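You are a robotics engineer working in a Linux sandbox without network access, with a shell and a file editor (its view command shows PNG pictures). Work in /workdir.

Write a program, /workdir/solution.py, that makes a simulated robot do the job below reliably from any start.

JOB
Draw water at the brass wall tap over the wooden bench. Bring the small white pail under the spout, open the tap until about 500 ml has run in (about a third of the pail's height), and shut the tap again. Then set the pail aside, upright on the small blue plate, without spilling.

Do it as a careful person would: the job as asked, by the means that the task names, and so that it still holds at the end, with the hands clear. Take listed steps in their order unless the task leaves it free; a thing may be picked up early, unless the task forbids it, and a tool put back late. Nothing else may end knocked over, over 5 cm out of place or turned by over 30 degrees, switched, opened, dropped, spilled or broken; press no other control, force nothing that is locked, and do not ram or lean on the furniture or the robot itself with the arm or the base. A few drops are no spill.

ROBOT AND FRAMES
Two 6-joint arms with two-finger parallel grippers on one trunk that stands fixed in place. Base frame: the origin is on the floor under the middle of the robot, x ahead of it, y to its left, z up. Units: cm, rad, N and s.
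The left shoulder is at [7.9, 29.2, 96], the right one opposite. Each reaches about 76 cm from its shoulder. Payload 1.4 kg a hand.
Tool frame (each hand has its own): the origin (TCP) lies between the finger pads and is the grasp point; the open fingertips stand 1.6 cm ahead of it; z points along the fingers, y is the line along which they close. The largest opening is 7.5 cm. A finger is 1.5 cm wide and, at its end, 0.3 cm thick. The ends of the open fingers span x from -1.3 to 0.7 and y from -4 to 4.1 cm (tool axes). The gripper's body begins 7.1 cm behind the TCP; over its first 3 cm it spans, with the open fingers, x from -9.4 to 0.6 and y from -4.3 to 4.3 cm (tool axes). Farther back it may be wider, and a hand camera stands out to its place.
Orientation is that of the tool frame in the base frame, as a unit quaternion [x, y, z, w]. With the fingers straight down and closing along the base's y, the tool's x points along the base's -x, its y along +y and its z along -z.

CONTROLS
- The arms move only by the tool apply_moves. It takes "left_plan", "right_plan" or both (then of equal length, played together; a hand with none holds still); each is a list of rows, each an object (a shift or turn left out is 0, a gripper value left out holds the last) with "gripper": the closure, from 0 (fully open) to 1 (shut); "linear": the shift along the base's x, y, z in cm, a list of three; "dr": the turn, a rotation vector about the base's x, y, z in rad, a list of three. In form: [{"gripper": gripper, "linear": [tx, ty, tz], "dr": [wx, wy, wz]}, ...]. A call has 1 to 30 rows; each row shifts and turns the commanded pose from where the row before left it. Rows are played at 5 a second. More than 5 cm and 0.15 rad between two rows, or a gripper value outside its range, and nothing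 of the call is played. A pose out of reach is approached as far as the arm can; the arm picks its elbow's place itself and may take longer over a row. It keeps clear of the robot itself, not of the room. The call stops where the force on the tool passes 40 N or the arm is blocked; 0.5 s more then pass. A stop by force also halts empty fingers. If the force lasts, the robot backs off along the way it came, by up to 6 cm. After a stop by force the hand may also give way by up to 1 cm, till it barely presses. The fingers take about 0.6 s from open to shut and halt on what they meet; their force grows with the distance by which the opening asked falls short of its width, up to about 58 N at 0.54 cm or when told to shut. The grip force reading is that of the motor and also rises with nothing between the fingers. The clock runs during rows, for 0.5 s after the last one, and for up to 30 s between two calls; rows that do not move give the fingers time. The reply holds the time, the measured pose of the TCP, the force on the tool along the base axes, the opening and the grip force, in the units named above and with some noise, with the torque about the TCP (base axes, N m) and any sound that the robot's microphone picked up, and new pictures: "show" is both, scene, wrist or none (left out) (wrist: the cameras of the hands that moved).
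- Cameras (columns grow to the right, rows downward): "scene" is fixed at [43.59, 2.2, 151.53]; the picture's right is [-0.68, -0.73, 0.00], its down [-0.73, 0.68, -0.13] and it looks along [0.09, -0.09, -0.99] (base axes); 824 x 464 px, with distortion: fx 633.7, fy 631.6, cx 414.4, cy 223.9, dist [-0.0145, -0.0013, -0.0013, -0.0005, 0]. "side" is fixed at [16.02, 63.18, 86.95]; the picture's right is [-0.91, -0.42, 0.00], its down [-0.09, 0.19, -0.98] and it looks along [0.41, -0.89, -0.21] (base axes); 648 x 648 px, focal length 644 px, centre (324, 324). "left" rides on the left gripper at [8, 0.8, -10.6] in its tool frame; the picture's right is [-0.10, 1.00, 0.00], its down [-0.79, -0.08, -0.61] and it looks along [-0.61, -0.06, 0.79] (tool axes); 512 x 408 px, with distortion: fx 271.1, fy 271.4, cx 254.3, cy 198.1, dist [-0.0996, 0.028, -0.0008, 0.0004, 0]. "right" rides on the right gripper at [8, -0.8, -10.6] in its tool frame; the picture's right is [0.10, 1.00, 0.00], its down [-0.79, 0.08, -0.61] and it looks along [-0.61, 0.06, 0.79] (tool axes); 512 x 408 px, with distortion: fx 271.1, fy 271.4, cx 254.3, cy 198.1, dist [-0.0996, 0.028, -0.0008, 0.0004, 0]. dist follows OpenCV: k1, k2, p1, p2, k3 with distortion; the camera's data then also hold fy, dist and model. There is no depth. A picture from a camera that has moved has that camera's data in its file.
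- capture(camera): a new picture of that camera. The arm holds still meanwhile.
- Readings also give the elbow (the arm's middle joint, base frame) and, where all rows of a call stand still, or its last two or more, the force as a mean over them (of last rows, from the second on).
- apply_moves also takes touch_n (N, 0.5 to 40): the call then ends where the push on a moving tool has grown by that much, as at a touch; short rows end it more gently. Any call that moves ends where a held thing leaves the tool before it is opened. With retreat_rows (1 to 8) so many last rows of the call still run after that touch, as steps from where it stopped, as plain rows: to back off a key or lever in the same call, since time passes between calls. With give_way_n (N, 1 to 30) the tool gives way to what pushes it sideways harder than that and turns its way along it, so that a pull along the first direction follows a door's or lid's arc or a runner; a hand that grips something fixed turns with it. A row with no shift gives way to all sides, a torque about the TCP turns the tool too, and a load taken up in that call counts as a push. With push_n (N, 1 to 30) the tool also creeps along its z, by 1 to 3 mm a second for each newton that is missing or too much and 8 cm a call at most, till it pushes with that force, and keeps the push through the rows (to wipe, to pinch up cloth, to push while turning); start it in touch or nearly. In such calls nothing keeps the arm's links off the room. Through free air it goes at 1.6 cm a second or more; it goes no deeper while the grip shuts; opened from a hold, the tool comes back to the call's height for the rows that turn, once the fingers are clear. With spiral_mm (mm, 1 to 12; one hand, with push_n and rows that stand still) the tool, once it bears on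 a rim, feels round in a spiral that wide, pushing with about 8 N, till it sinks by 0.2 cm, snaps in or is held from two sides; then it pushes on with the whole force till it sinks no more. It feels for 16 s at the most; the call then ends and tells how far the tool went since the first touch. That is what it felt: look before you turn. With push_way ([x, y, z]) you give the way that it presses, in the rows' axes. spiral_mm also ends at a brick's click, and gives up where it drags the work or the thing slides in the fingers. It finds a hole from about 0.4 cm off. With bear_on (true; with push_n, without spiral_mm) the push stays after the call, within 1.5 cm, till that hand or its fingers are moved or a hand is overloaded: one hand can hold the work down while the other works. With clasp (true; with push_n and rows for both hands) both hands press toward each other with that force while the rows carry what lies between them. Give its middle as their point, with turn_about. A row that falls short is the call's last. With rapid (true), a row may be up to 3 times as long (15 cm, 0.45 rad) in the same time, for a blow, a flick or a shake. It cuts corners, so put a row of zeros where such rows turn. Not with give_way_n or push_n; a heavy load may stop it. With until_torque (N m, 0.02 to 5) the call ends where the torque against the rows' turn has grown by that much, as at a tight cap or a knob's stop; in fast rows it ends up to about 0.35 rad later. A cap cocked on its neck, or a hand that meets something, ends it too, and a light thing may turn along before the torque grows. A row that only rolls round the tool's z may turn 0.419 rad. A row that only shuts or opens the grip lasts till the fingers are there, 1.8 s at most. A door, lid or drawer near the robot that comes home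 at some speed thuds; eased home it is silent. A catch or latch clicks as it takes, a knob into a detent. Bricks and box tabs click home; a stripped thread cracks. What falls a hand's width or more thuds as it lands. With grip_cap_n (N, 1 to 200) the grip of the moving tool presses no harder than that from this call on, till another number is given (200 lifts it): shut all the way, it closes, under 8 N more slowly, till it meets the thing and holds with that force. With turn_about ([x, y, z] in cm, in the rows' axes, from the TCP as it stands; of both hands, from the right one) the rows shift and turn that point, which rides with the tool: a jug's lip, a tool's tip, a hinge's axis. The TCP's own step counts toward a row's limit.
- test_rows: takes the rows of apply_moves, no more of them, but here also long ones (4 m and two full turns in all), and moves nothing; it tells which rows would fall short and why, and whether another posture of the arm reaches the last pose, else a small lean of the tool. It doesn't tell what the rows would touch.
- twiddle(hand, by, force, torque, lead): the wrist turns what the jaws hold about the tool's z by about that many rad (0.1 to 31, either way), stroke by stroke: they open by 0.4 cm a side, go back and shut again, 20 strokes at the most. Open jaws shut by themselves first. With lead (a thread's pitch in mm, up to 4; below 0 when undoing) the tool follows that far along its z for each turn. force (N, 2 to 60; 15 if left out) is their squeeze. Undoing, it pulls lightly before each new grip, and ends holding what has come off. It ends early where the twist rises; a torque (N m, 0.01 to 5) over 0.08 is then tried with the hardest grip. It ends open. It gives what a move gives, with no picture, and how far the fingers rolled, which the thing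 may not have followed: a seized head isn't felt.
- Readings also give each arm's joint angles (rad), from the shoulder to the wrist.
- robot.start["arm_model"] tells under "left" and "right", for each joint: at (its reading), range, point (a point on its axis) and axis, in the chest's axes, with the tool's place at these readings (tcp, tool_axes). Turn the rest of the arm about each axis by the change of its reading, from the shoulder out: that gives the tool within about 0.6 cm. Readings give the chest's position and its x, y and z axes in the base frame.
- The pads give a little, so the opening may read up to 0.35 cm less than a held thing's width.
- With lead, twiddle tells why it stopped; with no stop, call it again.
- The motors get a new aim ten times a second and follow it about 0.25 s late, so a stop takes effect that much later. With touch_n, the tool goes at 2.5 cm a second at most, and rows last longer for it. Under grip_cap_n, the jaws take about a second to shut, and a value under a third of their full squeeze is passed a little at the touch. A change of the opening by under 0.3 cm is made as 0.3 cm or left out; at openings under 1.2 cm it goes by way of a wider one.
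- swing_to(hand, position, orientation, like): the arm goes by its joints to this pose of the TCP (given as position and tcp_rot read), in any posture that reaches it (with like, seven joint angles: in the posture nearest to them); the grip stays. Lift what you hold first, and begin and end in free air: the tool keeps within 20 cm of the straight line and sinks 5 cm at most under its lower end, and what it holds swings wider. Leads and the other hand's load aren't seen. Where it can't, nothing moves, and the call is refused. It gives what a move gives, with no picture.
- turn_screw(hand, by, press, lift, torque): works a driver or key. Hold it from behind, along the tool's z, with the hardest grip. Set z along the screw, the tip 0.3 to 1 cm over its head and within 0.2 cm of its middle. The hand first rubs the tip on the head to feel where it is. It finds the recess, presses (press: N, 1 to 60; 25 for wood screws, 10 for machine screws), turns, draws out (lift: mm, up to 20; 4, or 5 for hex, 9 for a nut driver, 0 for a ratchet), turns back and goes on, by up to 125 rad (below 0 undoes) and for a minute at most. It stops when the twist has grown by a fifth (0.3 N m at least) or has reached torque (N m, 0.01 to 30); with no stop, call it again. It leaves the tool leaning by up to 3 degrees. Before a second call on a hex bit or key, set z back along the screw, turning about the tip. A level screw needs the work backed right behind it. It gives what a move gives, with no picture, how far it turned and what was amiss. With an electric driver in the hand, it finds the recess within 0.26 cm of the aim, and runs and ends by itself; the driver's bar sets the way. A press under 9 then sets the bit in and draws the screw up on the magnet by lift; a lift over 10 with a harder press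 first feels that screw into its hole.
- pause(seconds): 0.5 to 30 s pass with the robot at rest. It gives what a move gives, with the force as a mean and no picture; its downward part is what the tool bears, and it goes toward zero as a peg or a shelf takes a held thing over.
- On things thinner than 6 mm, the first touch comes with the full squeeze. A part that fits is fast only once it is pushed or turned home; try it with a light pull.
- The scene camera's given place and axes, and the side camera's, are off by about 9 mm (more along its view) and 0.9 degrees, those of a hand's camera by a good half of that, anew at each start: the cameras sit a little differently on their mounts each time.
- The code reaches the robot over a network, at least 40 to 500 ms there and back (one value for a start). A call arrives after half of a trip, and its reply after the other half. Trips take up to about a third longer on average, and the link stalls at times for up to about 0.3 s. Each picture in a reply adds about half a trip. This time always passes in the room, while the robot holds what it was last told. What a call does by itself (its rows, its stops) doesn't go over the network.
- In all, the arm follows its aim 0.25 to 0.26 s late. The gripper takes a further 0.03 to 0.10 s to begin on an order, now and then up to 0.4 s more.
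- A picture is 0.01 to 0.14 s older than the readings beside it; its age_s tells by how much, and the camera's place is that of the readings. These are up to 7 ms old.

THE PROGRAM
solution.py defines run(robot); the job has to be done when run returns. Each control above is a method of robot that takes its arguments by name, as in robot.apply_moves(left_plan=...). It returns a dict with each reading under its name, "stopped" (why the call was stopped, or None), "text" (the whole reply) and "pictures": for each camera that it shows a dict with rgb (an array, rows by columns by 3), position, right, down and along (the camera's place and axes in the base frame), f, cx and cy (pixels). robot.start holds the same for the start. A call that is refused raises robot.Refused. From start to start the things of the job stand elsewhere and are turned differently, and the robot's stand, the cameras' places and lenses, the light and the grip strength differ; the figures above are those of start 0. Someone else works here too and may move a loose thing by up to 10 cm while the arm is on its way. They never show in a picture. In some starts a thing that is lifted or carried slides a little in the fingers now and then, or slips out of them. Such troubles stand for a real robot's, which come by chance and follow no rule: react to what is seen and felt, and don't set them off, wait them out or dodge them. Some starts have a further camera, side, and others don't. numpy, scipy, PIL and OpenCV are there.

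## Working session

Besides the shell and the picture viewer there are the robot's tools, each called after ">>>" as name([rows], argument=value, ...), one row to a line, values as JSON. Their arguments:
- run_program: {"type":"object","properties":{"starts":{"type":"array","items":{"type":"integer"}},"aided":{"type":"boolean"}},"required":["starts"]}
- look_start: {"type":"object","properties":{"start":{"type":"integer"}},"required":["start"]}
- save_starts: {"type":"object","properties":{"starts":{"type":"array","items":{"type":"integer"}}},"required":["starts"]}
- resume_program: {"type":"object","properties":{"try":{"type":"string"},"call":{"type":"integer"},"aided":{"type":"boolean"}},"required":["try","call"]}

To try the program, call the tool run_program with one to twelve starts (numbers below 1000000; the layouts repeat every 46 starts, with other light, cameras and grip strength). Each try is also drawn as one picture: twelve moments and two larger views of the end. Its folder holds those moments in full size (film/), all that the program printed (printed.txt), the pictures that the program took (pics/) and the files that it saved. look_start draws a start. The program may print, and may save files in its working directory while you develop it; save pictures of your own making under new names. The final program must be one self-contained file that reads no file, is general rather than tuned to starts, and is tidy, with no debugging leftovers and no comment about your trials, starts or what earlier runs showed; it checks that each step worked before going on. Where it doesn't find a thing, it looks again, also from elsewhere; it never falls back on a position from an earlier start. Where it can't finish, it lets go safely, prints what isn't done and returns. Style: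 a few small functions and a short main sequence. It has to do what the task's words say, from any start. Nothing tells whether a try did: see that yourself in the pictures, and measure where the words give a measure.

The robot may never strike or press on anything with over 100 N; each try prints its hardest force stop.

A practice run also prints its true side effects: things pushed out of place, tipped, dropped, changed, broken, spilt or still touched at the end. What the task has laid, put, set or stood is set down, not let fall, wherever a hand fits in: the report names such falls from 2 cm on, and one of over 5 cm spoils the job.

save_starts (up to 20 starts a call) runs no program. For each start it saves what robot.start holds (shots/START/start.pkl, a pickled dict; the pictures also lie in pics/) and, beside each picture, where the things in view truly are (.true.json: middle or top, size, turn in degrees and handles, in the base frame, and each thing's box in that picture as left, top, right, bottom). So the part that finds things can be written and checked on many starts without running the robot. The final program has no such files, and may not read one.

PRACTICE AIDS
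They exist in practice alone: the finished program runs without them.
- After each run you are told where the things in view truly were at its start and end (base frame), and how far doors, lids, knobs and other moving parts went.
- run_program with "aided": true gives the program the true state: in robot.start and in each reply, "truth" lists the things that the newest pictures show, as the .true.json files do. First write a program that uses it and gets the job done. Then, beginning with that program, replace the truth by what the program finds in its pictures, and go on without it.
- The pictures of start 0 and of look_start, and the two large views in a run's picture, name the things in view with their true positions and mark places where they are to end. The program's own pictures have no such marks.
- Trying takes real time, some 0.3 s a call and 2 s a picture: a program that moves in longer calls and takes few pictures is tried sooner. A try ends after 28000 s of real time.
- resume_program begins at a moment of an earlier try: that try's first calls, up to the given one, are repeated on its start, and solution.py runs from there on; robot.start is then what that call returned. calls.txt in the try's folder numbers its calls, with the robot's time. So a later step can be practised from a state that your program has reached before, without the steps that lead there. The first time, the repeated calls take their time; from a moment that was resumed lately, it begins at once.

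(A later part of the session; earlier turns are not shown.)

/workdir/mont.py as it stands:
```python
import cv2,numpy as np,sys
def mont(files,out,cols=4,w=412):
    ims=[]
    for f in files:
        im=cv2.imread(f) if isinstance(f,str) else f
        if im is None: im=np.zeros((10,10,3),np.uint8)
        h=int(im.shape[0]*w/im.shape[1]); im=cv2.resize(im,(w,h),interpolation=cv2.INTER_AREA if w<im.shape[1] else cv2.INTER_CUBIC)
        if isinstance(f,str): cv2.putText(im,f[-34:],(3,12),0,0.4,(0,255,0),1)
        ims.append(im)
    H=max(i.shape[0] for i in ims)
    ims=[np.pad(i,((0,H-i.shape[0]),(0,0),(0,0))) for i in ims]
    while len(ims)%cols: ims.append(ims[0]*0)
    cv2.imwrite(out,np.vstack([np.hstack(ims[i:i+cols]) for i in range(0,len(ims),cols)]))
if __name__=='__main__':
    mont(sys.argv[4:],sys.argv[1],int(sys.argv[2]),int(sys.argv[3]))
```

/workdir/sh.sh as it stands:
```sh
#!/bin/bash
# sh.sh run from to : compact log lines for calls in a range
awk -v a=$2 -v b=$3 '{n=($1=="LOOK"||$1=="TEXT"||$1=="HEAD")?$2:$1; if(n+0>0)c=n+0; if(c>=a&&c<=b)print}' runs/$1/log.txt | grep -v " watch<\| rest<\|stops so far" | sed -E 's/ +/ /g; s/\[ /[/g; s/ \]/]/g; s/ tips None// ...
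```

>>> run_program(starts=[12,5,0,19,5009,5029], aided=true)

```text
start 12: the program ran to its end; ended at 274 s after 163 calls; force stops 0; side effects: none; picture: runs/056_start12/film.png
truly, at the start (base frame, cm): small berry pail middle [44.9, -7.3, 52.0], turned 151.0 degrees; side plate middle [43.2, 23.7, 46.2], turned -13.0 degrees; shower flow control middle [63.9, -17.5, 104.0], turned to 0.0 degrees (shut 0.0, open 90.0); tap head middle [64.1, 5.0, 73.5], turned to 0.0 degrees (shut 0.0, open 85.0)
truly, at the end (base frame, cm): small berry pail middle [43.6, 22.9, 52.7], turned -178.0 degrees; side plate middle [43.6, 23.0, 46.2], turned -10.0 degrees; shower flow control middle [63.9, -17.5, 104.0], turned to 0.0 degrees (shut 0.0, open 90.0)
truly, parts that move: shower flow control turns from 0 (shut) to 90 (open) degrees: 0 at the start, 0 to 0 on the way, 0 at the end; tap head turns from 0 (shut) to 85 (open) degrees: 0 at the start, 0 to 38.1 on the way, -0 at the end
LEVEL fault mode 1
LEVEL angle seen 38.4 head 37.8 r 3.5 true 38.1 share 0.66
LEVEL angle seen 30.1 head 30.4 r 3.2 true 33.0 share 0.71
LEVEL head 4.3
LEVEL head 2.0
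LEVEL 12.4 s, timed 288, gauge 323 lean 10.7 off 20.0
LEVEL angle seen 27.6 head 28.5 r 3.2 true 29.7 share 0.69
LEVEL head 1.1
LEVEL 21.2 s, timed 492, gauge 490 lean 2.2 off 20.7
LEVEL 21.2 s, timed 492, gauge 490 lean 1.6 off 0.5
Done: the pail stands on the plate with about 492 ml.

real 406 s, cpu 23 s, 159 MB

start 5: the program ran to its end; ended at 560 s after 301 calls; force stops 0; side effects: none; picture: runs/056_start5/film.png
truly, at the start (base frame, cm): small berry pail middle [39.8, -26.3, 52.0], turned -58.0 degrees; side plate middle [54.9, 3.2, 46.2], turned 131.0 degrees; shower flow control middle [63.9, -22.5, 104.0], turned to 0.0 degrees (shut 0.0, open 90.0); tap head middle [64.1, 0.0, 73.5], turned to 0.0 degrees (shut 0.0, open 85.0)
truly, at the end (base frame, cm): small berry pail middle [57.1, 0.7, 52.7], turned 13.0 degrees; side plate middle [57.2, 0.5, 46.2], turned 144.0 degrees; shower flow control middle [63.9, -22.5, 104.0], turned to 0.0 degrees (shut 0.0, open 90.0)
truly, parts that move: shower flow control turns from 0 (shut) to 90 (open) degrees: 0 at the start, 0 to 0 on the way, 0 at the end; tap head turns from 0 (shut) to 85 (open) degrees: 0 at the start, 0 to 31.6 on the way, -0 at the end
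LEVEL fault mode 0
LEVEL angle seen 10.9 head 12.7 r 3.2 true 13.8 share 0.56
LEVEL angle seen 26.9 head 28.5 r 3.4 true 29.9 share 0.64
LEVEL head -2.1
Setback: the pail was not seen with the tap.
LEVEL held up 132 hold<carry<fill<work
LEVEL held up 163 hold<carry<fill<work
LEVEL angle seen 29.3 head 30.4 r 3.4 true 31.3 share 0.62
LEVEL head -0.2
LEVEL 21.8 s, timed 507, gauge 506 lean 2.1 off 1.8
LEVEL 21.8 s, timed 507, gauge 479 lean 18.4 off 2.5
Setback: the pail does not stand upright on the plate.
LEVEL 21.8 s, timed 507, gauge 490 lean 2.5 off 1.1
Done: the pail stands on the plate with about 507 ml.

real 740 s, cpu 40 s, 159 MB

start 0: the program ran to its end; ended at 263 s after 150 calls; force stops 0; side effects: none; picture: runs/056_start0/film.png
truly, at the start (base frame, cm): small berry pail middle [51.9, -19.0, 52.0], turned 141.0 degrees; side plate middle [60.9, 3.4, 46.2], turned 71.0 degrees; shower flow control middle [68.9, -22.5, 104.0], turned to 0.0 degrees (shut 0.0, open 90.0); tap head middle [69.1, 0.0, 73.5], turned to 0.0 degrees (shut 0.0, open 85.0)
truly, at the end (base frame, cm): small berry pail middle [61.8, 2.8, 52.7], turned -158.0 degrees; side plate middle [61.6, 2.9, 46.2], turned 73.0 degrees; shower flow control middle [68.9, -22.5, 104.0], turned to 0.0 degrees (shut 0.0, open 90.0)
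truly, parts that move: shower flow control turns from 0 (shut) to 90 (open) degrees: 0 at the start, 0 to 0 on the way, 0 at the end; tap head turns from 0 (shut) to 85 (open) degrees: 0 at the start, 0 to 38.5 on the way, -0 at the end
LEVEL fault mode 1
LEVEL angle seen 37.3 head 38.3 r 3.8 true 38.5 share 0.59
LEVEL angle seen 34.4 head 34.0 r 3.8 true 35.9 share 0.62
LEVEL head 1.6
LEVEL 12.6 s, timed 292, gauge 271 lean 11.8 off 1.0
LEVEL angle seen 27.4 head 29.3 r 3.4 true 31.1 share 0.62
LEVEL head -0.2
LEVEL 21.2 s, timed 491, gauge 441 lean 2.1 off 1.0
LEVEL 21.2 s, timed 491, gauge 446 lean 2.6 off 0.8
Done: the pail stands on the plate with about 491 ml.

real 398 s, cpu 20 s, 153 MB

start 19: the program ran to its end; ended at 346 s after 186 calls; force stops 0; side effects: none; picture: runs/056_start19/film.png
truly, at the start (base frame, cm): small berry pail middle [55.8, -29.4, 52.0], turned -147.0 degrees; side plate middle [50.0, 14.9, 46.2], turned 106.0 degrees; tap head middle [69.1, 0.0, 73.5], turned to 0.0 degrees (shut 0.0, open 85.0); shower heat control middle [68.9, -47.5, 104.0], turned to 0.0 degrees (shut 0.0, open 180.0)
truly, at the end (base frame, cm): small berry pail middle [48.4, 16.2, 52.9], turned -101.0 degrees; side plate middle [48.2, 16.3, 46.2], turned 107.0 degrees; shower flow control middle [68.9, -22.5, 104.0], turned to 0.0 degrees (shut 0.0, open 90.0)
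truly, parts that move: tap head turns from 0 (shut) to 85 (open) degrees: 0 at the start, 0 to 39.1 on the way, -0 at the end; shower heat control turns from 0 (shut) to 180 (open) degrees: 0 at the start, 0 to 0 on the way, 0 at the end; shower flow control turns from 0 (shut) to 90 (open) degrees: 0 at the start, 0 to 0 on the way, 0 at the end
LEVEL fault mode 1
LEVEL angle seen 39.0 head 38.0 r 3.2 true 39.1 share 0.69
LEVEL angle seen 34.6 head 32.5 r 3.2 true 34.3 share 0.73
LEVEL head 2.8
LEVEL 12.5 s, timed 289, gauge 251 lean 11.1 off 16.4
LEVEL angle seen 30.5 head 29.4 r 3.4 true 31.2 share 0.76
LEVEL head -0.1
Setback: the left arm stopped in row 9 (left hand): the arm was blocked; the commanded pose is now the measured one.
Setback: the left arm stopped in row 7 (left hand): the arm was blocked; the commanded pose is now the measured one.
LEVEL 21.8 s, timed 505, gauge 479 lean 3.6 off 0.6
Done: the pail stands on the plate with about 505 ml.

real 511 s, cpu 22 s, 158 MB

start 5009: the program ran to its end; ended at 344 s after 208 calls; force stops 0; side effects: none; picture: runs/056_start5009/film.png
truly, at the start (base frame, cm): small berry pail middle [54.5, -32.8, 52.0], turned 49.0 degrees; side plate middle [53.7, 9.9, 46.2], turned -32.0 degrees; shower heat control middle [68.9, -47.5, 104.0], turned to 0.0 degrees (shut 0.0, open 180.0)
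truly, at the end (base frame, cm): small berry pail middle [54.3, 9.1, 52.7], turned 116.0 degrees; side plate middle [54.2, 9.2, 46.2], turned -28.0 degrees; shower flow control middle [68.9, -22.5, 104.0], turned to 0.0 degrees (shut 0.0, open 90.0)
truly, parts that move: shower heat control turns from 0 (shut) to 180 (open) degrees: 0 at the start, 0 to 0 on the way, 0 at the end; shower flow control turns from 0 (shut) to 90 (open) degrees: 0 at the start, 0 to 0 on the way, 0 at the end; tap head turns from 0 (shut) to 85 (open) degrees: 0 at the start, 0 to 39 on the way, -0 at the end
LEVEL fault mode 1
LEVEL angle seen 39.1 head 39.6 r 3.3 true 39.0 share 0.69
LEVEL angle seen 34.8 head 34.4 r 3.2 true 34.7 share 0.67
LEVEL head -0.8
LEVEL 11.7 s, timed 272, gauge 220 lean 11.2 off 10.1
LEVEL angle seen 29.4 head 30.9 r 3.6 true 30.8 share 0.74
LEVEL head -1.5
LEVEL 21.6 s, timed 502, gauge 462 lean 1.5 off 10.5
LEVEL 21.6 s, timed 502, gauge 473 lean 2.5 off 0.8
Done: the pail stands on the plate with about 502 ml.

real 511 s, cpu 31 s, 162 MB

start 5029: the program ran to its end; ended at 259 s after 164 calls; force stops 0; side effects: none; picture: runs/056_start5029/film.png
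truly, at the start (base frame, cm): small berry pail middle [46.4, -11.5, 52.0], turned 22.0 degrees; side plate middle [50.6, 23.8, 46.2], turned 70.0 degrees; shower flow control middle [68.9, -22.5, 104.0], turned to 0.0 degrees (shut 0.0, open 90.0); tap head middle [69.1, 0.0, 73.5], turned to 0.0 degrees (shut 0.0, open 85.0)
truly, at the end (base frame, cm): small berry pail middle [52.4, 22.9, 52.7], turned 53.0 degrees; side plate middle [52.4, 23.1, 46.2], turned 70.0 degrees; shower flow control middle [68.9, -22.5, 104.0], turned to 0.0 degrees (shut 0.0, open 90.0)
truly, parts that move: shower flow control turns from 0 (shut) to 90 (open) degrees: 0 at the start, 0 to 0 on the way, 0 at the end; tap head turns from 0 (shut) to 85 (open) degrees: 0 at the start, 0 to 36.4 on the way, -0 at the end; shower heat control turns from 0 (shut) to 180 (open) degrees: 0 at the start, 0 to 0 on the way, 0 at the end
LEVEL fault mode 1
LEVEL angle seen 35.5 head 38.4 r 3.5 true 36.4 share 0.6
LEVEL angle seen 34.7 head 36.1 r 3.5 true 35.2 share 0.58
LEVEL head 2.8
LEVEL 12.2 s, timed 284, gauge 246 lean 12.2 off 23.3
LEVEL angle seen 25.9 head 30.0 r 3.5 true 28.7 share 0.63
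LEVEL head -0.3
LEVEL 21.9 s, timed 509, gauge 473 lean 0.5 off 22.6
LEVEL 21.9 s, timed 509, gauge 457 lean 4.5 off 1.0
Done: the pail stands on the plate with about 509 ml.

real 383 s, cpu 23 s, 160 MB
```

```bash
cd /workdir; grep -n "Setback\|TEXT" runs/056_start5/log.txt | cut -c1-170; ./sh.sh 056_start5 80 112 200 | cut -c1-200 | grep -v "^ head" | head -50
```

```text
117:    TEXT 99 None ['right hand out of reach, approached as far as the arm can: row 3 (row 3: the arm would meet the other arm; short by 0.8 cm and 0.0 rad)']
119:    TEXT 100 None ['right hand out of reach, approached as far as the arm can: row 2 (row 2: the arm would meet the other arm; short by 1.0 cm and 0.0 rad)']
121:    TEXT 101 None ['right hand out of reach, approached as far as the arm can: row 1 (row 1: the arm would meet the other arm; short by 0.4 cm and 0.0 rad)']
124:    TEXT 103 None ['right hand out of reach, approached as far as the arm can: row 3 (row 3: the arm would meet the other arm; short by 0.9 cm and 0.052 rad)']
126:    TEXT 104 None ['right hand out of reach, approached as far as the arm can: row 2 (row 2: the arm would meet the other arm; short by 0.5 cm and 0.035 rad)']
128:    TEXT 105 None ['right hand out of reach, approached as far as the arm can: row 2 (row 2: the arm would meet the other arm; short by 0.5 cm and 0.035 rad)']
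133:    TEXT 107 None ['right hand out of reach, approached as far as the arm can: row 2 (row 2: the arm would meet the other arm; short by 0.6 cm and 0.035 rad)']
135:    TEXT 108 None ['right hand out of reach, approached as far as the arm can: row 2 (row 2: the arm would meet the other arm; short by 0.5 cm and 0.035 rad)']
137:    TEXT 109 None ['right hand out of reach, approached as far as the arm can: row 2 (row 2: the arm would meet the other arm; short by 0.6 cm and 0.035 rad)']
141:    TEXT 111 None ['right hand out of reach, approached as far as the arm can: row 2 (row 2: the arm would meet the other arm; short by 0.4 cm and 0.035 rad)']
143:    TEXT 112 None ['right hand out of reach, approached as far as the arm can: row 2 (row 2: the arm would meet the other arm; short by 0.5 cm and 0.035 rad)']
145:    TEXT 113 None ['right hand out of reach, approached as far as the arm can: row 2 (row 2: the arm would meet the other arm; short by 0.4 cm and 0.035 rad)']
149:    TEXT 115 None ['right hand out of reach, approached as far as the arm can: row 1 (row 1: the arm would meet the other arm; short by 0.3 cm and 0.017 rad)']
151:    TEXT 116 None ['right hand out of reach, approached as far as the arm can: row 1 (row 1: the arm would meet the other arm; short by 0.4 cm and 0.017 rad)']
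153:    TEXT 117 None ['right hand out of reach, approached as far as the arm can: row 1 (row 1: the arm would meet the other arm; short by 0.3 cm and 0.017 rad)']
157:    TEXT 119 None ['right hand out of reach, approached as far as the arm can: row 1 (row 1: the arm would meet the other arm; short by 0.4 cm and 0.017 rad)']
159:    TEXT 120 None ['right hand out of reach, approached as far as the arm can: row 2 (row 2: the arm would meet the other arm; short by 1.0 cm and 0.035 rad)']
161:    TEXT 121 None ['right hand out of reach, approached as far as the arm can: row 1 (row 1: the arm would meet the other arm; short by 0.5 cm and 0.017 rad)']
165:Setback: the pail was not seen with the tap.
166:    TEXT 123 None ['left hand out of reach, approached as far as the arm can: row 1 (row 1: the arm would meet the other arm; short by 0.4 cm and 0.0 rad)']
307:    TEXT 244 None ['left hand out of reach, approached as far as the arm can: row 7 (row 7: joint 4 at its end (1 is at the shoulder); short by 0.5 cm and 0.0 rad)']
315:Setback: the pail does not stand upright on the plate.
 80 r grip 4.5 -> 4.49 0.0
 81 r t134.9 _fo<grasp_tap<_gt<work to [54.67 -0.68 76.09] err [-0.05 -0.24 0.11] [-0.5 0.8 0.5] F [-2.2, -3.0, 3.3] w 4.49 el 1.794 ht 1/73 lag [0. 0.2 -0.2 0.3 -0.4 -0.1] 
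LOOK 82 right t135.7 grasp_tap<_gt<work_tap<_wt<fil {'tap': 0.68} fix [0.84 -1.68 -0.37] [2.9 -0.37 -2.66] tips [0.14 -0.06 -0.1]
 83 r t137.1 _fo<grasp_tap<_gt<work to [56.57 0.17 75.17] err [0.07 0.29 0.39] [0.2 -0.8 0.] F [-3.3, -2.1, 2.3] w 4.49 el 1.663 ht 2/72 lag [-0. -0.1 -0.6 0. 0.5 -0.1] 
LOOK 84 right t137.9 grasp_tap<_gt<work_tap<_wt<fil {'tap': 0.6} fix [0.76 -1.52 -0.25] [2.76 -0.03 -2.36] tips [0.16 -0.05 -0.09]
 85 r t139.7 _fo<grasp_tap<_gt<work to [60.24 0.03 74.66] err [0.01 0.14 0.06] [0.5 -0.6 -0.3] F [-4.9, -3.3, 2.8] w 4.49 el 1.485 ht 1/72 lag [-0.1 -0.3 -0.7 -0.6 1.1 0.2] 
 86 r grip 0 -> 1.01 57.5
 87 r t142.5 _fo<let_run<work_tap<_ to [60.42 -0.76 74.72] err [0.11 0.08 0.01] [0.6 -0.8 -2.] F [-3.3, 2.3, 3.2] w 1.01 el 1.609 ht 15/73 lag [-0.2 -0.3 -0.7 -1.2 1.5 2.1] 
 HEAD 88 143.3 13.8
LOOK 88 right t143.3 shortfall<_short<let_run<work_ {'tap': 0.56} fix [0.72 -1.42 -0.22] [2.62 1.33 -3.61]
LEVEL angle seen 10.9 head 12.7 r 3.2 true 13.8 share 0.56
 89 r t145.1 _fo<let_run<work_tap<_ to [61.35 -2.29 74.72] err [-0.3 0.72 0.07] [0.3 -0.9 -17.] F [-7.6, -2.8, 1.3] w 1.01 el 1.637 ht 31/73 lag [-0.2 -0.1 -0.8 -1. 1.5 1.2] 
 HEAD 90 145.9 29.9
LOOK 90 right t145.9 shortfall<_short<let_run<work_ {'tap': 0.64} fix [0.31 -1.46 -0.2] [2.64 2.63 -3.89]
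LEVEL angle seen 26.9 head 28.5 r 3.4 true 29.9 share 0.64
 96 r t157.6 _fo<work_tap<_wt<fill< to [60.31 1.72 74.72] err [-0.48 -0.63 0.01] [-4.2 1.7 -16.] F [-8.5, -9.5, 5.2] w 1.36 el 1.025 ht -22/72 lag [0. 1.2 -0.7 3.9 -1.3 0.1] 
 97 r t158.8 _fo<work_tap<_wt<fill< to [60.29 0.29 74.72] err [-0.32 0.39 0.07] [-2.6 0.1 -16.5] F [2.5, 3.1, 0.1] w 1.28 el 1.169 ht -18/73 lag [-0.1 0.2 -0.8 2.4 0.5 0.7] 
 98 r grip 4.5 -> 4.47 0.1
 TEXT 99 None ['right hand out of reach, approached as far as the arm can: row 3 (row 3: the arm would meet the other arm; short by 0.8 cm and 0.0 rad)']
 99 r t161.0 _fo<let_go<work_tap<_w to [54.61 2.89 80.38] err [3.99 -1.85 -6.25] [-0.5 1.1 0.3] F [3.7, 3.1, -4.1] w 4.47 el 1.243 ht -17/71 lag [-0.1 -0.1 -0.4 0.2 0.6 0.2] 
 TEXT 100 None ['right hand out of reach, approached as far as the arm can: row 2 (row 2: the arm would meet the other arm; short by 1.0 cm and 0.0 rad)']
 100 r t162.0 _fo<let_go<work_tap<_w to [54.61 2.89 80.38] err [3.97 -1.86 -5.98] [-0.5 1. 0.4] F [4.0, 3.1, -2.7] w 4.47 el 1.248 ht -17/71 lag [-0.1 -0.1 -0.4 0.2 0.6 0.2] 
 TEXT 101 None ['right hand out of reach, approached as far as the arm can: row 1 (row 1: the arm would meet the other arm; short by 0.4 cm and 0.0 rad)']
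 101 r t162.8 _fo<let_go<work_tap<_w to [54.61 2.89 80.38] err [3.97 -1.86 -5.97] [-0.5 1. 0.4] F [5.1, 2.5, -2.2] w 4.47 el 1.248 ht -17/71 lag [-0.1 -0.1 -0.4 0.2 0.6 0.2] 
 102 r grip 7.5 -> 7.48 0.0
 TEXT 103 None ['right hand out of reach, approached as far as the arm can: row 3 (row 3: the arm would meet the other arm; short by 0.9 cm and 0.052 rad)']
 103 r t165.0 _fo<watch<check_shut<f to [46.5 -7.85 84.75] err [11.45 8.67 -9.67] [5.5 -48.1 -42.7] F [4.8, 3.5, -3.4] w 7.48 el 1.309 ht -16/70 lag [-0. -0.1 -0.5 0.2 0.6 0.2] 
 TEXT 104 None ['right hand out of reach, approached as far as the arm can: row 2 (row 2: the arm would meet the other arm; short by 0.5 cm and 0.035 rad)']
 104 r t166.0 _fo<watch<check_shut<f to [46.5 -7.85 84.75] err [11.45 8.67 -9.56] [5.6 -47.6 -42.4] F [3.6, 3.6, -3.4] w 7.48 el 1.311 ht -15/69 lag [-0. -0.1 -0.5 0.2 0.6 0.2] 
 TEXT 105 None ['right hand out of reach, approached as far as the arm can: row 2 (row 2: the arm would meet the other arm; short by 0.5 cm and 0.035 rad)']
 105 r t167.0 _fo<watch<check_shut<f to [46.5 -7.85 84.75] err [11.45 8.67 -9.55] [5.6 -47.6 -42.4] F [4.0, 2.4, -3.8] w 7.48 el 1.311 ht -15/69 lag [-0. -0.1 -0.5 0.2 0.6 0.2] 
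LOOK 106 right t167.8 check_shut<fill<work {'tap': 0.47, 'plate': 0.0, 'pail': 0.0} fix [0.29 -1.71 -0.] [5.32 0.14 -2.94]
LEVEL head -2.1
 TEXT 107 None ['right hand out of reach, approached as far as the arm can: row 2 (row 2: the arm would meet the other arm; short by 0.6 cm and 0.035 rad)']
 107 r t169.8 _fo<watch<measure to [46.75 -9.37 86.11] err [11.2 10.18 -10.9] [10.5 -47.5 -53.4] F [3.8, 4.1, -2.2] w 7.48 el 1.311 ht -15/69 lag [-0. -0.1 -0.5 0.2 0.6 0.2] 
 TEXT 108 None ['right hand out of reach, approached as far as the arm can: row 2 (row 2: the arm would meet the other arm; short by 0.5 cm and 0.035 rad)']
 108 r t170.8 _fo<watch<measure to [46.75 -9.37 86.11] err [11.2 10.18 -10.9] [10.5 -47.5 -53.4] F [4.4, 3.3, -2.6] w 7.48 el 1.311 ht -15/69 lag [-0. -0.1 -0.5 0.2 0.6 0.2] 
 TEXT 109 None ['right hand out of reach, approached as far as the arm can: row 2 (row 2: the arm would meet the other arm; short by 0.6 cm and 0.035 rad)']
 109 r t171.8 _fo<watch<measure to [46.75 -9.37 86.11] err [11.2 10.18 -10.9] [10.5 -47.5 -53.4] F [3.8, 3.2, -2.7] w 7.48 el 1.311 ht -15/69 lag [-0. -0.1 -0.5 0.2 0.6 0.2] 
LOOK 110 right t172.6 measure<fill<work {'tap': 0.44, 'plate': 0.0, 'pail': 0.0} fix [-0.92 -0.75 0.33] [5.33 0.06 -3.11]
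 
 TEXT 111 None ['right hand out of reach, approached as far as the arm can: row 2 (row 2: the arm would meet the other arm; short by 0.4 cm and 0.035 rad)']
 111 r t174.3 _fo<watch<measure to [47.8 -14.75 89.08] err [10.14 15.56 -13.86] [17. -46.8 -67.4] F [3.4, 2.6, -3.8] w 7.48 el 1.312 ht -15/69 lag [-0. -0.1 -0.5 0.2 0.6 0.2] 
 TEXT 112 None ['right hand out of reach, approached as far as the arm can: row 2 (row 2: the arm would meet the other arm; short by 0.5 cm and 0.035 rad)']
 112 r t175.3 _fo<watch<measure to [47.8 -14.75 89.08] err [10.14 15.56 -13.86] [17. -46.8 -67.4] F [2.5, 2.3, -2.1] w 7.48 el 1.312 ht -15/69 lag [-0. -0.1 -0.5 0.2 0.6 0.2] 
```

```bash
cd /workdir; grep -n "Setback\|TEXT" runs/056_start19/log.txt | cut -c1-170;  n=$(grep "TEXT" runs/056_start19/log.txt | head -1 | awk '{print $2}'); ./sh.sh 056_start19 $((n-4)) $((n+14)) 220
```

```text
164:    TEXT 133 stopped in row 9 (left hand): the arm was blocked; the commanded pose is now the measured one ['stopped in row 9 (left hand): the arm was blocked; the co
166:Setback: the left arm stopped in row 9 (left hand): the arm was blocked; the commanded pose is now the measured one.
168:    TEXT 135 stopped in row 7 (left hand): the arm was blocked; the commanded pose is now the measured one ['stopped in row 7 (left hand): the arm was blocked; the co
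170:Setback: the left arm stopped in row 7 (left hand): the arm was blocked; the commanded pose is now the measured one.
 129 l t233.1 _fo<bear<hold to [66.17 6.34 61.27] err [-1.61 0.81 -3.3] [2.5 4.7 0.4] F [-3.9, 1.3, -1.2] w 1.14 el 1.059 ht -20/70 lag [2.7 -1.3 5.3 -4.8 -8.5 -0.2] slack 0.1
 130 l t235.6 _fo to [64.26 7.26 58.67] err [-0.52 0.38 -0.85] [0.4 -0. -0.4] F [0.8, 0.2, -7.4] w 1.14 el 1.129 ht -18/66 lag [3.2 -1.7 6.1 -4.9 -8.6 -0.] slack 0.2
 131 l t237.7 _fo to [64.26 7.26 58.67] err [-0.57 0.42 -0.96] [1.1 1. 0.] F [2.3, -1.1, -7.0] w 1.14 el 1.124 ht -17/65 lag [3. -1.7 5.7 -4.8 -7.8 -0.1] slack 1.8
 132 l t240.1 _fo to [64.26 7.26 58.67] err [-0.59 0.29 -0.98] [1.2 1.7 0.2] F [6.6, -2.8, -12.0] w 1.14 el 1.117 ht -17/64 lag [3.2 -1.7 5.9 -5.2 -8.4 -0.2] slack 2.7
 TEXT 133 stopped in row 9 (left hand): the arm was blocked; the commanded pose is now the measured one ['stopped in row 9 (left hand): the arm was blocked; the commanded pose is now the measured one']
 133 l t243.1 _fo to [64.26 7.26 58.67] err [-0.67 0.48 -1.48] [2.5 3. 0.] F [-1.0, -0.4, -0.2] w 1.14 el 1.1 ht -17/63 lag [0.1 -0.2 0.5 -1.3 -1.3 0.2] slack 4.9
Setback: the left arm stopped in row 9 (left hand): the arm was blocked; the commanded pose is now the measured one.
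 134 l t246.1 _fo to [63.11 7.95 59.78] err [-0.29 0.25 -0.58] [-0.4 -0.3 -0.5] F [0.7, -0.8, -5.6] w 1.14 el 1.232 ht -14/60 lag [2.4 -1.5 4.2 -4.1 -6.3 0.2] slack 1.1
 TEXT 135 stopped in row 7 (left hand): the arm was blocked; the commanded pose is now the measured one ['stopped in row 7 (left hand): the arm was blocked; the commanded pose is now the measured one']
 135 l t248.7 _fo to [63.11 7.95 59.78] err [-1.53 0.73 -1.98] [2.1 3.6 -0.3] F [1.7, -0.5, -2.2] w 1.14 el 1.234 ht -13/56 lag [1.2 -0.5 1.4 -2.5 -3.9 -0.2] slack 3.5
Setback: the left arm stopped in row 7 (left hand): the arm was blocked; the commanded pose is now the measured one.
 136 l t251.7 _fo to [61.1 8.98 61.01] err [-0.79 0.3 -1.08] [0.3 0.6 -0.2] F [-8.8, 3.6, 2.0] w 1.14 el 1.356 ht -10/53 lag [3.2 -1.6 4. -4.9 -7.9 -0.3] slack 1.5
 137 l t254.0 _fo to [61.1 8.98 61.01] err [-0.79 0.25 -0.87] [0.7 1.4 0.] F [4.5, -1.5, -10.6] w 1.14 el 1.349 ht -9/52 lag [3.6 -1.6 5. -5. -8.5 -0.] slack 1.7
 138 l t256.3 _fo to [61.1 8.98 61.01] err [-0.36 0.15 -0.48] [0.9 1. 0.1] F [5.6, -2.5, -10.2] w 1.14 el 1.335 ht -9/52 lag [3.3 -1.5 4.7 -5.1 -8. -0.2] slack 2.7
 139 l t258.7 _fo to [61.1 8.98 61.01] err [-0.22 0.03 -0.31] [0.7 0.7 0.1] F [3.2, -0.2, -7.8] w 1.14 el 1.333 ht -9/52 lag [3.5 -1.6 5. -5.4 -8.5 -0.2] slack 2.7
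 140 l t261.2 _fo to [60.62 9.25 61.16] err [0.03 0.12 -0.25] [-0.6 -0.2 -0.8] F [5.6, -3.3, -11.1] w 1.14 el 1.34 ht -7/51 lag [3.6 -1.8 5.1 -5.3 -8.9 0.1] slack 2.7
 141 l t263.9 _fo to [60.16 9.51 61.39] err [0.22 0.08 0.4] [-0.1 -1. -0.4] F [7.7, -3.7, -12.6] w 1.14 el 1.337 ht -3/50 lag [3.5 -1.8 4.7 -5.4 -8.3 -0.2] slack 2.7
 142 l t266.8 _fo to [59.71 9.75 61.72] err [-0.03 -0.17 0.42] [0.2 0. 0.1] F [-4.1, 3.0, -5.7] w 1.14 el 1.302 ht 2/47 lag [3.6 -1.7 4.7 -4.8 -8.5 0.3] slack 2.3
 143 l t269.3 _fo to [59.26 9.97 62.32] err [0.35 -0.21 0.43] [-0.6 -0.9 -0.1] F [2.3, -1.0, -8.2] w 1.14 el 1.276 ht 5/45 lag [3.4 -1.6 4.6 -4.1 -8.1 0.3] slack 1.9
 144 r t271.1 _fo<watch<hold to [52.3 -7.88 86.21] err [-0.05 0.18 -0.75] [-0.4 0.4 -0.4] F [5.1, 3.7, -0.3] w 7.5 el 1.018 ht 42/19 lag [-0.1 -0.3 0.3 0.2 0.2 0.4] 
LOOK 145 right t272.0 hold<carry<serve<work {'tap': 0.83, 'plate': 0.72, 'pail': 0.56} fix [1.54 -0.47 0.88] [-0.11 -1.67 -2.06]
 head 0.0 (true -0.0) plate [48.26 17.35] true [47.5, 17.3, 46.2] pail [57.17 6.64 56.55] lean 20.1 true [56.4, 5.5, 57.1] 21
 146 l t275.4 _fo to [59.4 9.73 61.45] err [0.23 -0.03 0.88] [1. -0.1 0.3] F [3.8, -2.2, -6.2] w 1.14 el 1.318 ht 2/46 lag [3.5 -1.7 4.2 -5.7 -8.8 0.3] slack 1.3
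 147 l t277.8 _fo to [59.4 9.73 61.45] err [0.2 -0.03 0.66] [-0.1 -0.5 0.3] F [-2.0, 0.6, -2.9] w 1.14 el 1.33 ht 1/47 lag [3.7 -1.9 4.2 -6.1 -9.3 0.3] slack 0.5
```

```bash
cd /workdir; cat p1.py p2.py > solution.py; cp solution.py final_v57.py; cp p1.py p1_v57.py; cp p2.py p2_v57.py; python -c "import solution"; wc -l solution.py; python -c "print([(s, s%46) for s in range(6000,6012)])"
```

```text
808 solution.py
[(6000, 20), (6001, 21), (6002, 22), (6003, 23), (6004, 24), (6005, 25), (6006, 26), (6007, 27), (6008, 28), (6009, 29), (6010, 30), (6011, 31)]
```

>>> run_program(starts=[6000,6001,6002,6003,6004,6005,6006,6007,6008,6009,6010,6011])

```text
start 6000: the program ran to its end; ended at 286 s after 160 calls; force stops 0; side effects: none; picture: runs/057_start6000/film.png
truly, at the start (base frame, cm): small berry pail middle [47.9, -23.4, 52.0], turned 2.0 degrees; side plate middle [43.1, 9.1, 46.2], turned 25.0 degrees; shower flow control middle [58.9, -22.5, 104.0], turned to 0.0 degrees (shut 0.0, open 90.0); tap head middle [59.1, 0.0, 73.5], turned to 0.0 degrees (shut 0.0, open 85.0)
truly, at the end (base frame, cm): small berry pail middle [44.0, 8.2, 52.9], turned 25.0 degrees; side plate middle [43.8, 8.3, 46.2], turned 26.0 degrees; shower flow control middle [58.9, -22.5, 104.0], turned to 0.0 degrees (shut 0.0, open 90.0); tap head middle [59.1, 0.0, 73.5], turned to -0.0 degrees (shut 0.0, open 85.0)
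truly, parts that move: shower flow control turns from 0 (shut) to 90 (open) degrees: 0 at the start, 0 to 0 on the way, 0 at the end; tap head turns from 0 (shut) to 85 (open) degrees: 0 at the start, 0 to 30.9 on the way, -0 at the end
Done: the pail stands on the plate with about 494 ml.

start 6001: the program ran to its end; ended at 394 s after 193 calls; force stops 0; side effects: none; picture: runs/057_start6001/film.png
truly, at the start (base frame, cm): small berry pail middle [51.3, -10.2, 52.0], turned -137.0 degrees; side plate middle [45.1, 16.2, 46.2], turned 27.0 degrees; shower flow control middle [68.9, -22.5, 104.0], turned to 0.0 degrees (shut 0.0, open 90.0); tap head middle [69.1, 0.0, 73.5], turned to 0.0 degrees (shut 0.0, open 85.0)
truly, at the end (base frame, cm): small berry pail middle [46.1, 15.2, 52.7], turned -118.0 degrees; side plate middle [45.9, 15.4, 46.2], turned 27.0 degrees; shower flow control middle [68.9, -22.5, 104.0], turned to 0.0 degrees (shut 0.0, open 90.0)
truly, parts that move: shower flow control turns from 0 (shut) to 90 (open) degrees: 0 at the start, 0 to 0 on the way, 0 at the end; tap head turns from 0 (shut) to 85 (open) degrees: 0 at the start, 0 to 31.5 on the way, -0 at the end
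Setback: the pail did not get to its place.
Setback: the left arm stopped in row 7 (left hand): the arm was blocked; the commanded pose is now the measured one.
Done: the pail stands on the plate with about 510 ml.

start 6002: the program ran to its end; ended at 357 s after 172 calls; force stops 0; side effects: none; picture: runs/057_start6002/film.png
truly, at the start (base frame, cm): small berry pail middle [60.0, -25.3, 52.0], turned 131.0 degrees; side plate middle [53.5, 6.7, 46.2], turned 44.0 degrees; shower heat control middle [68.9, -47.5, 104.0], turned to 0.0 degrees (shut 0.0, open 180.0)
truly, at the end (base frame, cm): small berry pail middle [54.4, 5.5, 52.7], turned 155.0 degrees; side plate middle [54.4, 5.6, 46.2], turned 48.0 degrees; shower flow control middle [68.9, -22.5, 104.0], turned to 0.0 degrees (shut 0.0, open 90.0)
truly, parts that move: shower heat control turns from 0 (shut) to 180 (open) degrees: 0 at the start, 0 to 0 on the way, 0 at the end; shower flow control turns from 0 (shut) to 90 (open) degrees: 0 at the start, 0 to 0 on the way, 0 at the end; tap head turns from 0 (shut) to 85 (open) degrees: 0 at the start, 0 to 30.7 on the way, -0 at the end
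Done: the pail stands on the plate with about 490 ml.

start 6003: the program ran to its end; ended at 366 s after 180 calls; force stops 0; side effects: none; picture: runs/057_start6003/film.png
truly, at the start (base frame, cm): small berry pail middle [48.4, -13.9, 52.0], turned 101.0 degrees; side plate middle [45.9, 7.6, 46.2], turned -160.0 degrees; shower flow control middle [63.9, -22.5, 104.0], turned to 0.0 degrees (shut 0.0, open 90.0); tap head middle [64.1, 0.0, 73.5], turned to 0.0 degrees (shut 0.0, open 85.0)
truly, at the end (base frame, cm): small berry pail middle [45.0, 8.1, 53.0], turned 116.0 degrees; side plate middle [44.8, 8.2, 46.2], turned -156.0 degrees; shower flow control middle [63.9, -22.5, 104.0], turned to 0.0 degrees (shut 0.0, open 90.0); shower heat control middle [63.9, -47.5, 104.0], turned to 0.0 degrees (shut 0.0, open 180.0)
truly, parts that move: shower flow control turns from 0 (shut) to 90 (open) degrees: 0 at the start, 0 to 0 on the way, 0 at the end; tap head turns from 0 (shut) to 85 (open) degrees: 0 at the start, 0 to 31.2 on the way, -0 at the end; shower heat control turns from 0 (shut) to 180 (open) degrees: 0 at the start, 0 to 0 on the way, 0 at the end
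Done: the pail stands on the plate with about 513 ml.

start 6004: the program ran to its end; ended at 271 s after 155 calls; force stops 0; side effects: none; picture: runs/057_start6004/film.png
truly, at the start (base frame, cm): small berry pail middle [53.0, -22.4, 52.0], turned 91.0 degrees; side plate middle [53.7, 3.4, 46.2], turned -139.0 degrees; shower flow control middle [63.9, -22.5, 104.0], turned to 0.0 degrees (shut 0.0, open 90.0); tap head middle [64.1, 0.0, 73.5], turned to 0.0 degrees (shut 0.0, open 85.0); shower heat control middle [63.9, -47.5, 104.0], turned to 0.0 degrees (shut 0.0, open 180.0)
truly, at the end (base frame, cm): small berry pail middle [54.4, 2.5, 52.7], turned 168.0 degrees; side plate middle [54.5, 2.7, 46.2], turned -136.0 degrees; shower flow control middle [63.9, -22.5, 104.0], turned to 0.0 degrees (shut 0.0, open 90.0); shower heat control middle [63.9, -47.5, 104.0], turned to 0.0 degrees (shut 0.0, open 180.0)
truly, parts that move: shower flow control turns from 0 (shut) to 90 (open) degrees: 0 at the start, 0 to 0 on the way, 0 at the end; tap head turns from 0 (shut) to 85 (open) degrees: 0 at the start, 0 to 31.1 on the way, -0 at the end; shower heat control turns from 0 (shut) to 180 (open) degrees: 0 at the start, 0 to 0 on the way, 0 at the end
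Setback: the left arm stopped in row 8 (left hand): the arm was blocked; the commanded pose is now the measured one.
Done: the pail stands on the plate with about 510 ml.

start 6005: the program ran to its end; ended at 390 s after 219 calls; force stops 0; side effects: none; picture: runs/057_start6005/film.png
truly, at the start (base frame, cm): small berry pail middle [45.3, -13.2, 52.0], turned -111.0 degrees; side plate middle [56.6, 19.4, 46.2], turned 2.0 degrees; shower flow control middle [68.9, -22.5, 104.0], turned to 0.0 degrees (shut 0.0, open 90.0); tap head middle [69.1, 0.0, 73.5], turned to 0.0 degrees (shut 0.0, open 85.0)
truly, at the end (base frame, cm): small berry pail middle [57.5, 18.8, 52.7], turned -95.0 degrees; side plate middle [57.3, 18.7, 46.2], turned 6.0 degrees; shower flow control middle [68.9, -22.5, 104.0], turned to 0.0 degrees (shut 0.0, open 90.0)
truly, parts that move: shower flow control turns from 0 (shut) to 90 (open) degrees: 0 at the start, 0 to 0 on the way, 0 at the end; tap head turns from 0 (shut) to 85 (open) degrees: 0 at the start, 0 to 29.6 on the way, -0 at the end
Setback: the pail has slid too far in the fingers.
Setback: the left arm stopped in row 7 (left hand): the arm was blocked; the commanded pose is now the measured one.
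Setback: the left arm stopped in row 8 (left hand): the arm was blocked; the commanded pose is now the measured one.
Setback: the left arm stopped in row 4 (left hand): the arm was blocked; the commanded pose is now the measured one.
Done: the pail stands on the plate with about 510 ml.

start 6006: the program ran to its end; ended at 327 s after 191 calls; force stops 0; side effects: none; picture: runs/057_start6006/film.png
truly, at the start (base frame, cm): small berry pail middle [55.0, -26.1, 52.0], turned 6.0 degrees; side plate middle [42.2, 3.6, 46.2], turned 37.0 degrees; shower flow control middle [63.9, -27.5, 104.0], turned to 0.0 degrees (shut 0.0, open 90.0); tap head middle [64.1, -5.0, 73.5], turned to 0.0 degrees (shut 0.0, open 85.0)
truly, at the end (base frame, cm): small berry pail middle [42.9, 2.4, 52.7], turned 33.0 degrees; side plate middle [42.8, 2.5, 46.2], turned 39.0 degrees; shower flow control middle [63.9, -27.5, 104.0], turned to 0.0 degrees (shut 0.0, open 90.0); tap head middle [64.1, -5.0, 73.5], turned to -0.0 degrees (shut 0.0, open 85.0)
truly, parts that move: shower flow control turns from 0 (shut) to 90 (open) degrees: 0 at the start, 0 to 0 on the way, 0 at the end; tap head turns from 0 (shut) to 85 (open) degrees: 0 at the start, 0 to 31.3 on the way, -0 at the end
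Done: the pail stands on the plate with about 510 ml.

start 6007: the program ran to its end; ended at 324 s after 178 calls; force stops 0; side effects: none; picture: runs/057_start6007/film.png
truly, at the start (base frame, cm): small berry pail middle [44.6, -24.1, 52.0], turned -35.0 degrees; side plate middle [43.0, 9.3, 46.2], turned 37.0 degrees; shower flow control middle [63.9, -22.5, 104.0], turned to 0.0 degrees (shut 0.0, open 90.0); tap head middle [64.1, 0.0, 73.5], turned to 0.0 degrees (shut 0.0, open 85.0)
truly, at the end (base frame, cm): small berry pail middle [43.4, 8.8, 52.7], turned -14.0 degrees; side plate middle [43.2, 8.9, 46.2], turned 40.0 degrees; shower flow control middle [63.9, -22.5, 104.0], turned to 0.0 degrees (shut 0.0, open 90.0); shower heat control middle [63.9, -47.5, 104.0], turned to 0.0 degrees (shut 0.0, open 180.0)
truly, parts that move: shower flow control turns from 0 (shut) to 90 (open) degrees: 0 at the start, 0 to 0 on the way, 0 at the end; tap head turns from 0 (shut) to 85 (open) degrees: 0 at the start, 0 to 31.9 on the way, -0 at the end; shower heat control turns from 0 (shut) to 180 (open) degrees: 0 at the start, 0 to 0 on the way, 0 at the end
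Done: the pail stands on the plate with about 503 ml.

start 6008: the program ran to its end; ended at 338 s after 201 calls; force stops 0; side effects: none; picture: runs/057_start6008/film.png
truly, at the start (base frame, cm): small berry pail middle [40.1, -19.6, 52.0], turned -80.0 degrees; side plate middle [46.3, 1.9, 46.2], turned 79.0 degrees; shower flow control middle [63.9, -22.5, 104.0], turned to 0.0 degrees (shut 0.0, open 90.0); tap head middle [64.1, 0.0, 73.5], turned to 0.0 degrees (shut 0.0, open 85.0); shower heat control middle [63.9, -47.5, 104.0], turned to 0.0 degrees (shut 0.0, open 180.0)
truly, at the end (base frame, cm): small berry pail middle [47.2, 0.4, 53.0], turned -35.0 degrees; side plate middle [47.1, 0.7, 46.2], turned 84.0 degrees; shower flow control middle [63.9, -22.5, 104.0], turned to 0.0 degrees (shut 0.0, open 90.0); shower heat control middle [63.9, -47.5, 104.0], turned to 0.0 degrees (shut 0.0, open 180.0)
truly, parts that move: shower flow control turns from 0 (shut) to 90 (open) degrees: 0 at the start, 0 to 0 on the way, 0 at the end; tap head turns from 0 (shut) to 85 (open) degrees: 0 at the start, 0 to 31 on the way, -0 at the end; shower heat control turns from 0 (shut) to 180 (open) degrees: 0 at the start, 0 to 0 on the way, 0 at the end
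Setback: the pail has slid too far in the fingers.
Done: the pail stands on the plate with about 503 ml.

start 6009: the program ran to its end; ended at 286 s after 166 calls; force stops 0; side effects: none; picture: runs/057_start6009/film.png
truly, at the start (base frame, cm): small berry pail middle [37.9, -26.2, 52.0], turned 98.0 degrees; side plate middle [46.5, -1.8, 46.2], turned -107.0 degrees; shower flow control middle [58.9, -22.5, 104.0], turned to 0.0 degrees (shut 0.0, open 90.0); tap head middle [59.1, 0.0, 73.5], turned to 0.0 degrees (shut 0.0, open 85.0)
truly, at the end (base frame, cm): small berry pail middle [46.8, -2.8, 52.7], turned 157.0 degrees; side plate middle [46.9, -2.7, 46.2], turned -103.0 degrees; shower flow control middle [58.9, -22.5, 104.0], turned to 0.0 degrees (shut 0.0, open 90.0); tap head middle [59.1, 0.0, 73.5], turned to -0.0 degrees (shut 0.0, open 85.0)
truly, parts that move: shower flow control turns from 0 (shut) to 90 (open) degrees: 0 at the start, 0 to 0 on the way, 0 at the end; tap head turns from 0 (shut) to 85 (open) degrees: 0 at the start, 0 to 31.1 on the way, -0 at the end
Done: the pail stands on the plate with about 506 ml.

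start 6010: the program ran to its end; ended at 493 s after 226 calls; force stops 0; side effects: none; picture: runs/057_start6010/film.png
truly, at the start (base frame, cm): small berry pail middle [35.9, -34.6, 52.0], turned -81.0 degrees; side plate middle [39.3, -3.9, 46.2], turned 25.0 degrees; shower flow control middle [58.9, -27.5, 104.0], turned to 0.0 degrees (shut 0.0, open 90.0); tap head middle [59.1, -5.0, 73.5], turned to 0.0 degrees (shut 0.0, open 85.0); shower heat control middle [58.9, -52.5, 104.0], turned to 0.0 degrees (shut 0.0, open 180.0)
truly, at the end (base frame, cm): small berry pail middle [36.6, -43.2, 52.0], turned -94.0 degrees; side plate middle [39.3, -3.9, 46.2], turned 25.0 degrees; dining bench middle [44.0, -13.9, 22.5], turned -90.0 degrees
truly, parts that move: shower flow control turns from 0 (shut) to 90 (open) degrees: 0 at the start, 0 to 0 on the way, 0 at the end; tap head turns from 0 (shut) to 85 (open) degrees: 0 at the start, 0 to 0 on the way, 0 at the end; shower heat control turns from 0 (shut) to 180 (open) degrees: 0 at the start, 0 to 0 on the way, 0 at the end
Setback: the pail was held up on its way.
Setback: tap, plate and pail were not all found.
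Setback: tap, plate and pail were not all found.
Setback: tap, plate and pail were not all found.
Setback: tap, plate and pail were not all found.
Setback: tap, plate and pail were not all found.
Setback: tap, plate and pail were not all found.
Setback: tap, plate and pail were not all found.
Setback: tap, plate and pail were not all found.
Setback: tap, plate and pail were not all found.
Setback: tap, plate and pail were not all found.
Setback: tap, plate and pail were not all found.
NOT DONE: drawing about 500 ml, standing the pail on the plate.

start 6011: the program ran to its end; ended at 310 s after 160 calls; force stops 0; side effects: none; picture: runs/057_start6011/film.png
truly, at the start (base frame, cm): small berry pail middle [53.9, -11.4, 52.0], turned 137.0 degrees; side plate middle [51.7, 12.3, 46.2], turned -91.0 degrees; shower heat control middle [63.9, -42.5, 104.0], turned to 0.0 degrees (shut 0.0, open 180.0); tap head middle [64.1, 5.0, 73.5], turned to 0.0 degrees (shut 0.0, open 85.0)
truly, at the end (base frame, cm): small berry pail middle [52.6, 11.0, 53.0], turned 169.0 degrees; side plate middle [52.4, 11.3, 46.2], turned -85.0 degrees; shower flow control middle [63.9, -17.5, 104.0], turned to 0.0 degrees (shut 0.0, open 90.0); shower heat control middle [63.9, -42.5, 104.0], turned to 0.0 degrees (shut 0.0, open 180.0)
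truly, parts that move: shower heat control turns from 0 (shut) to 180 (open) degrees: 0 at the start, 0 to 0 on the way, 0 at the end; tap head turns from 0 (shut) to 85 (open) degrees: 0 at the start, 0 to 31.8 on the way, -0 at the end; shower flow control turns from 0 (shut) to 90 (open) degrees: 0 at the start, 0 to 0 on the way, 0 at the end
Setback: the pail is not where it was.
Done: the pail stands on the plate with about 499 ml.
```

View /workdir/runs/057_start6010/film.png

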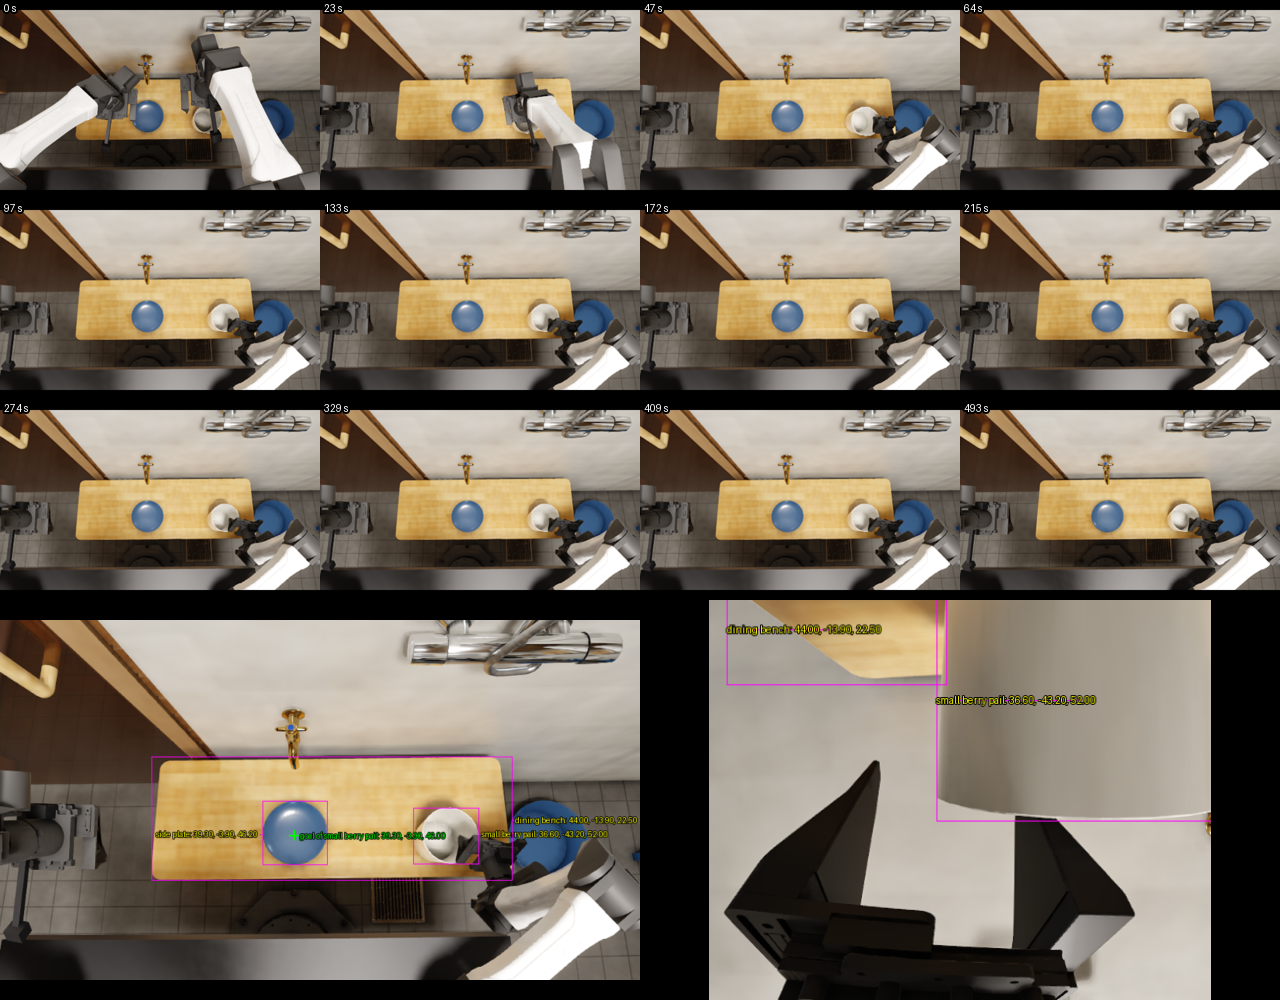

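```bash
cd /workdir; ls runs/057_start6010/pics | grep png | head -30 | tr '\n' ' '; head -50 runs/057_start6010/calls.txt | tr '\n' ';'; python mont.py v/a.png 4 440 $(ls runs/057_start6010/pics/*.png | grep -v "/000_" | head -12); ls -d runs/*start30 runs/*start76 2>/dev/null
```

```text
000_left.png 000_right.png 000_scene.png 000_side.png 004_right.png 007_right.png 010_right.png 015_right.png 018_right.png 020_right.png 052_right.png 057_right.png 062_right.png 067_right.png 073_right.png 078_right.png 083_right.png 088_right.png 094_right.png 099_right.png 104_right.png 109_right.png 115_right.png 120_right.png 125_right.png 129_right.png 135_right.png 140_right.png 144_right.png 149_right.png 1 3.1 s apply_moves;2 5.5 s apply_moves;3 6.5 s apply_moves;4 11.5 s apply_moves;5 12.5 s apply_moves;6 17.6 s apply_moves;7 18.6 s apply_moves;8 21.8 s apply_moves;9 23.0 s apply_moves;10 25.6 s apply_moves;11 26.6 s apply_moves;12 29.4 s apply_moves;13 30.4 s apply_moves;14 33.5 s apply_moves;15 34.6 s apply_moves;16 38.9 s apply_moves;17 40.4 s apply_moves;18 42.0 s apply_moves;19 43.4 s apply_moves;20 45.2 s apply_moves;21 46.7 s apply_moves;22 47.9 s apply_moves;23 49.1 s apply_moves;24 50.3 s apply_moves;25 51.9 s apply_moves;26 55.1 s apply_moves;27 56.8 s apply_moves;28 58.0 s apply_moves;29 59.6 s apply_moves;30 60.8 s apply_moves;31 61.8 s apply_moves;32 63.0 s apply_moves;33 64.0 s apply_moves;34 65.0 s apply_moves;35 66.1 s apply_moves;36 67.2 s apply_moves;37 68.4 s apply_moves;38 69.4 s apply_moves;39 70.4 s apply_moves;40 71.4 s apply_moves;41 78.1 s apply_moves;42 79.0 s apply_moves;43 80.2 s apply_moves;44 81.3 s apply_moves;45 87.5 s apply_moves;46 88.6 s apply_moves;47 89.5 s apply_moves;48 90.5 s apply_moves;49 96.6 s apply_moves;50 97.5 s apply_moves;runs/044_start30
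```

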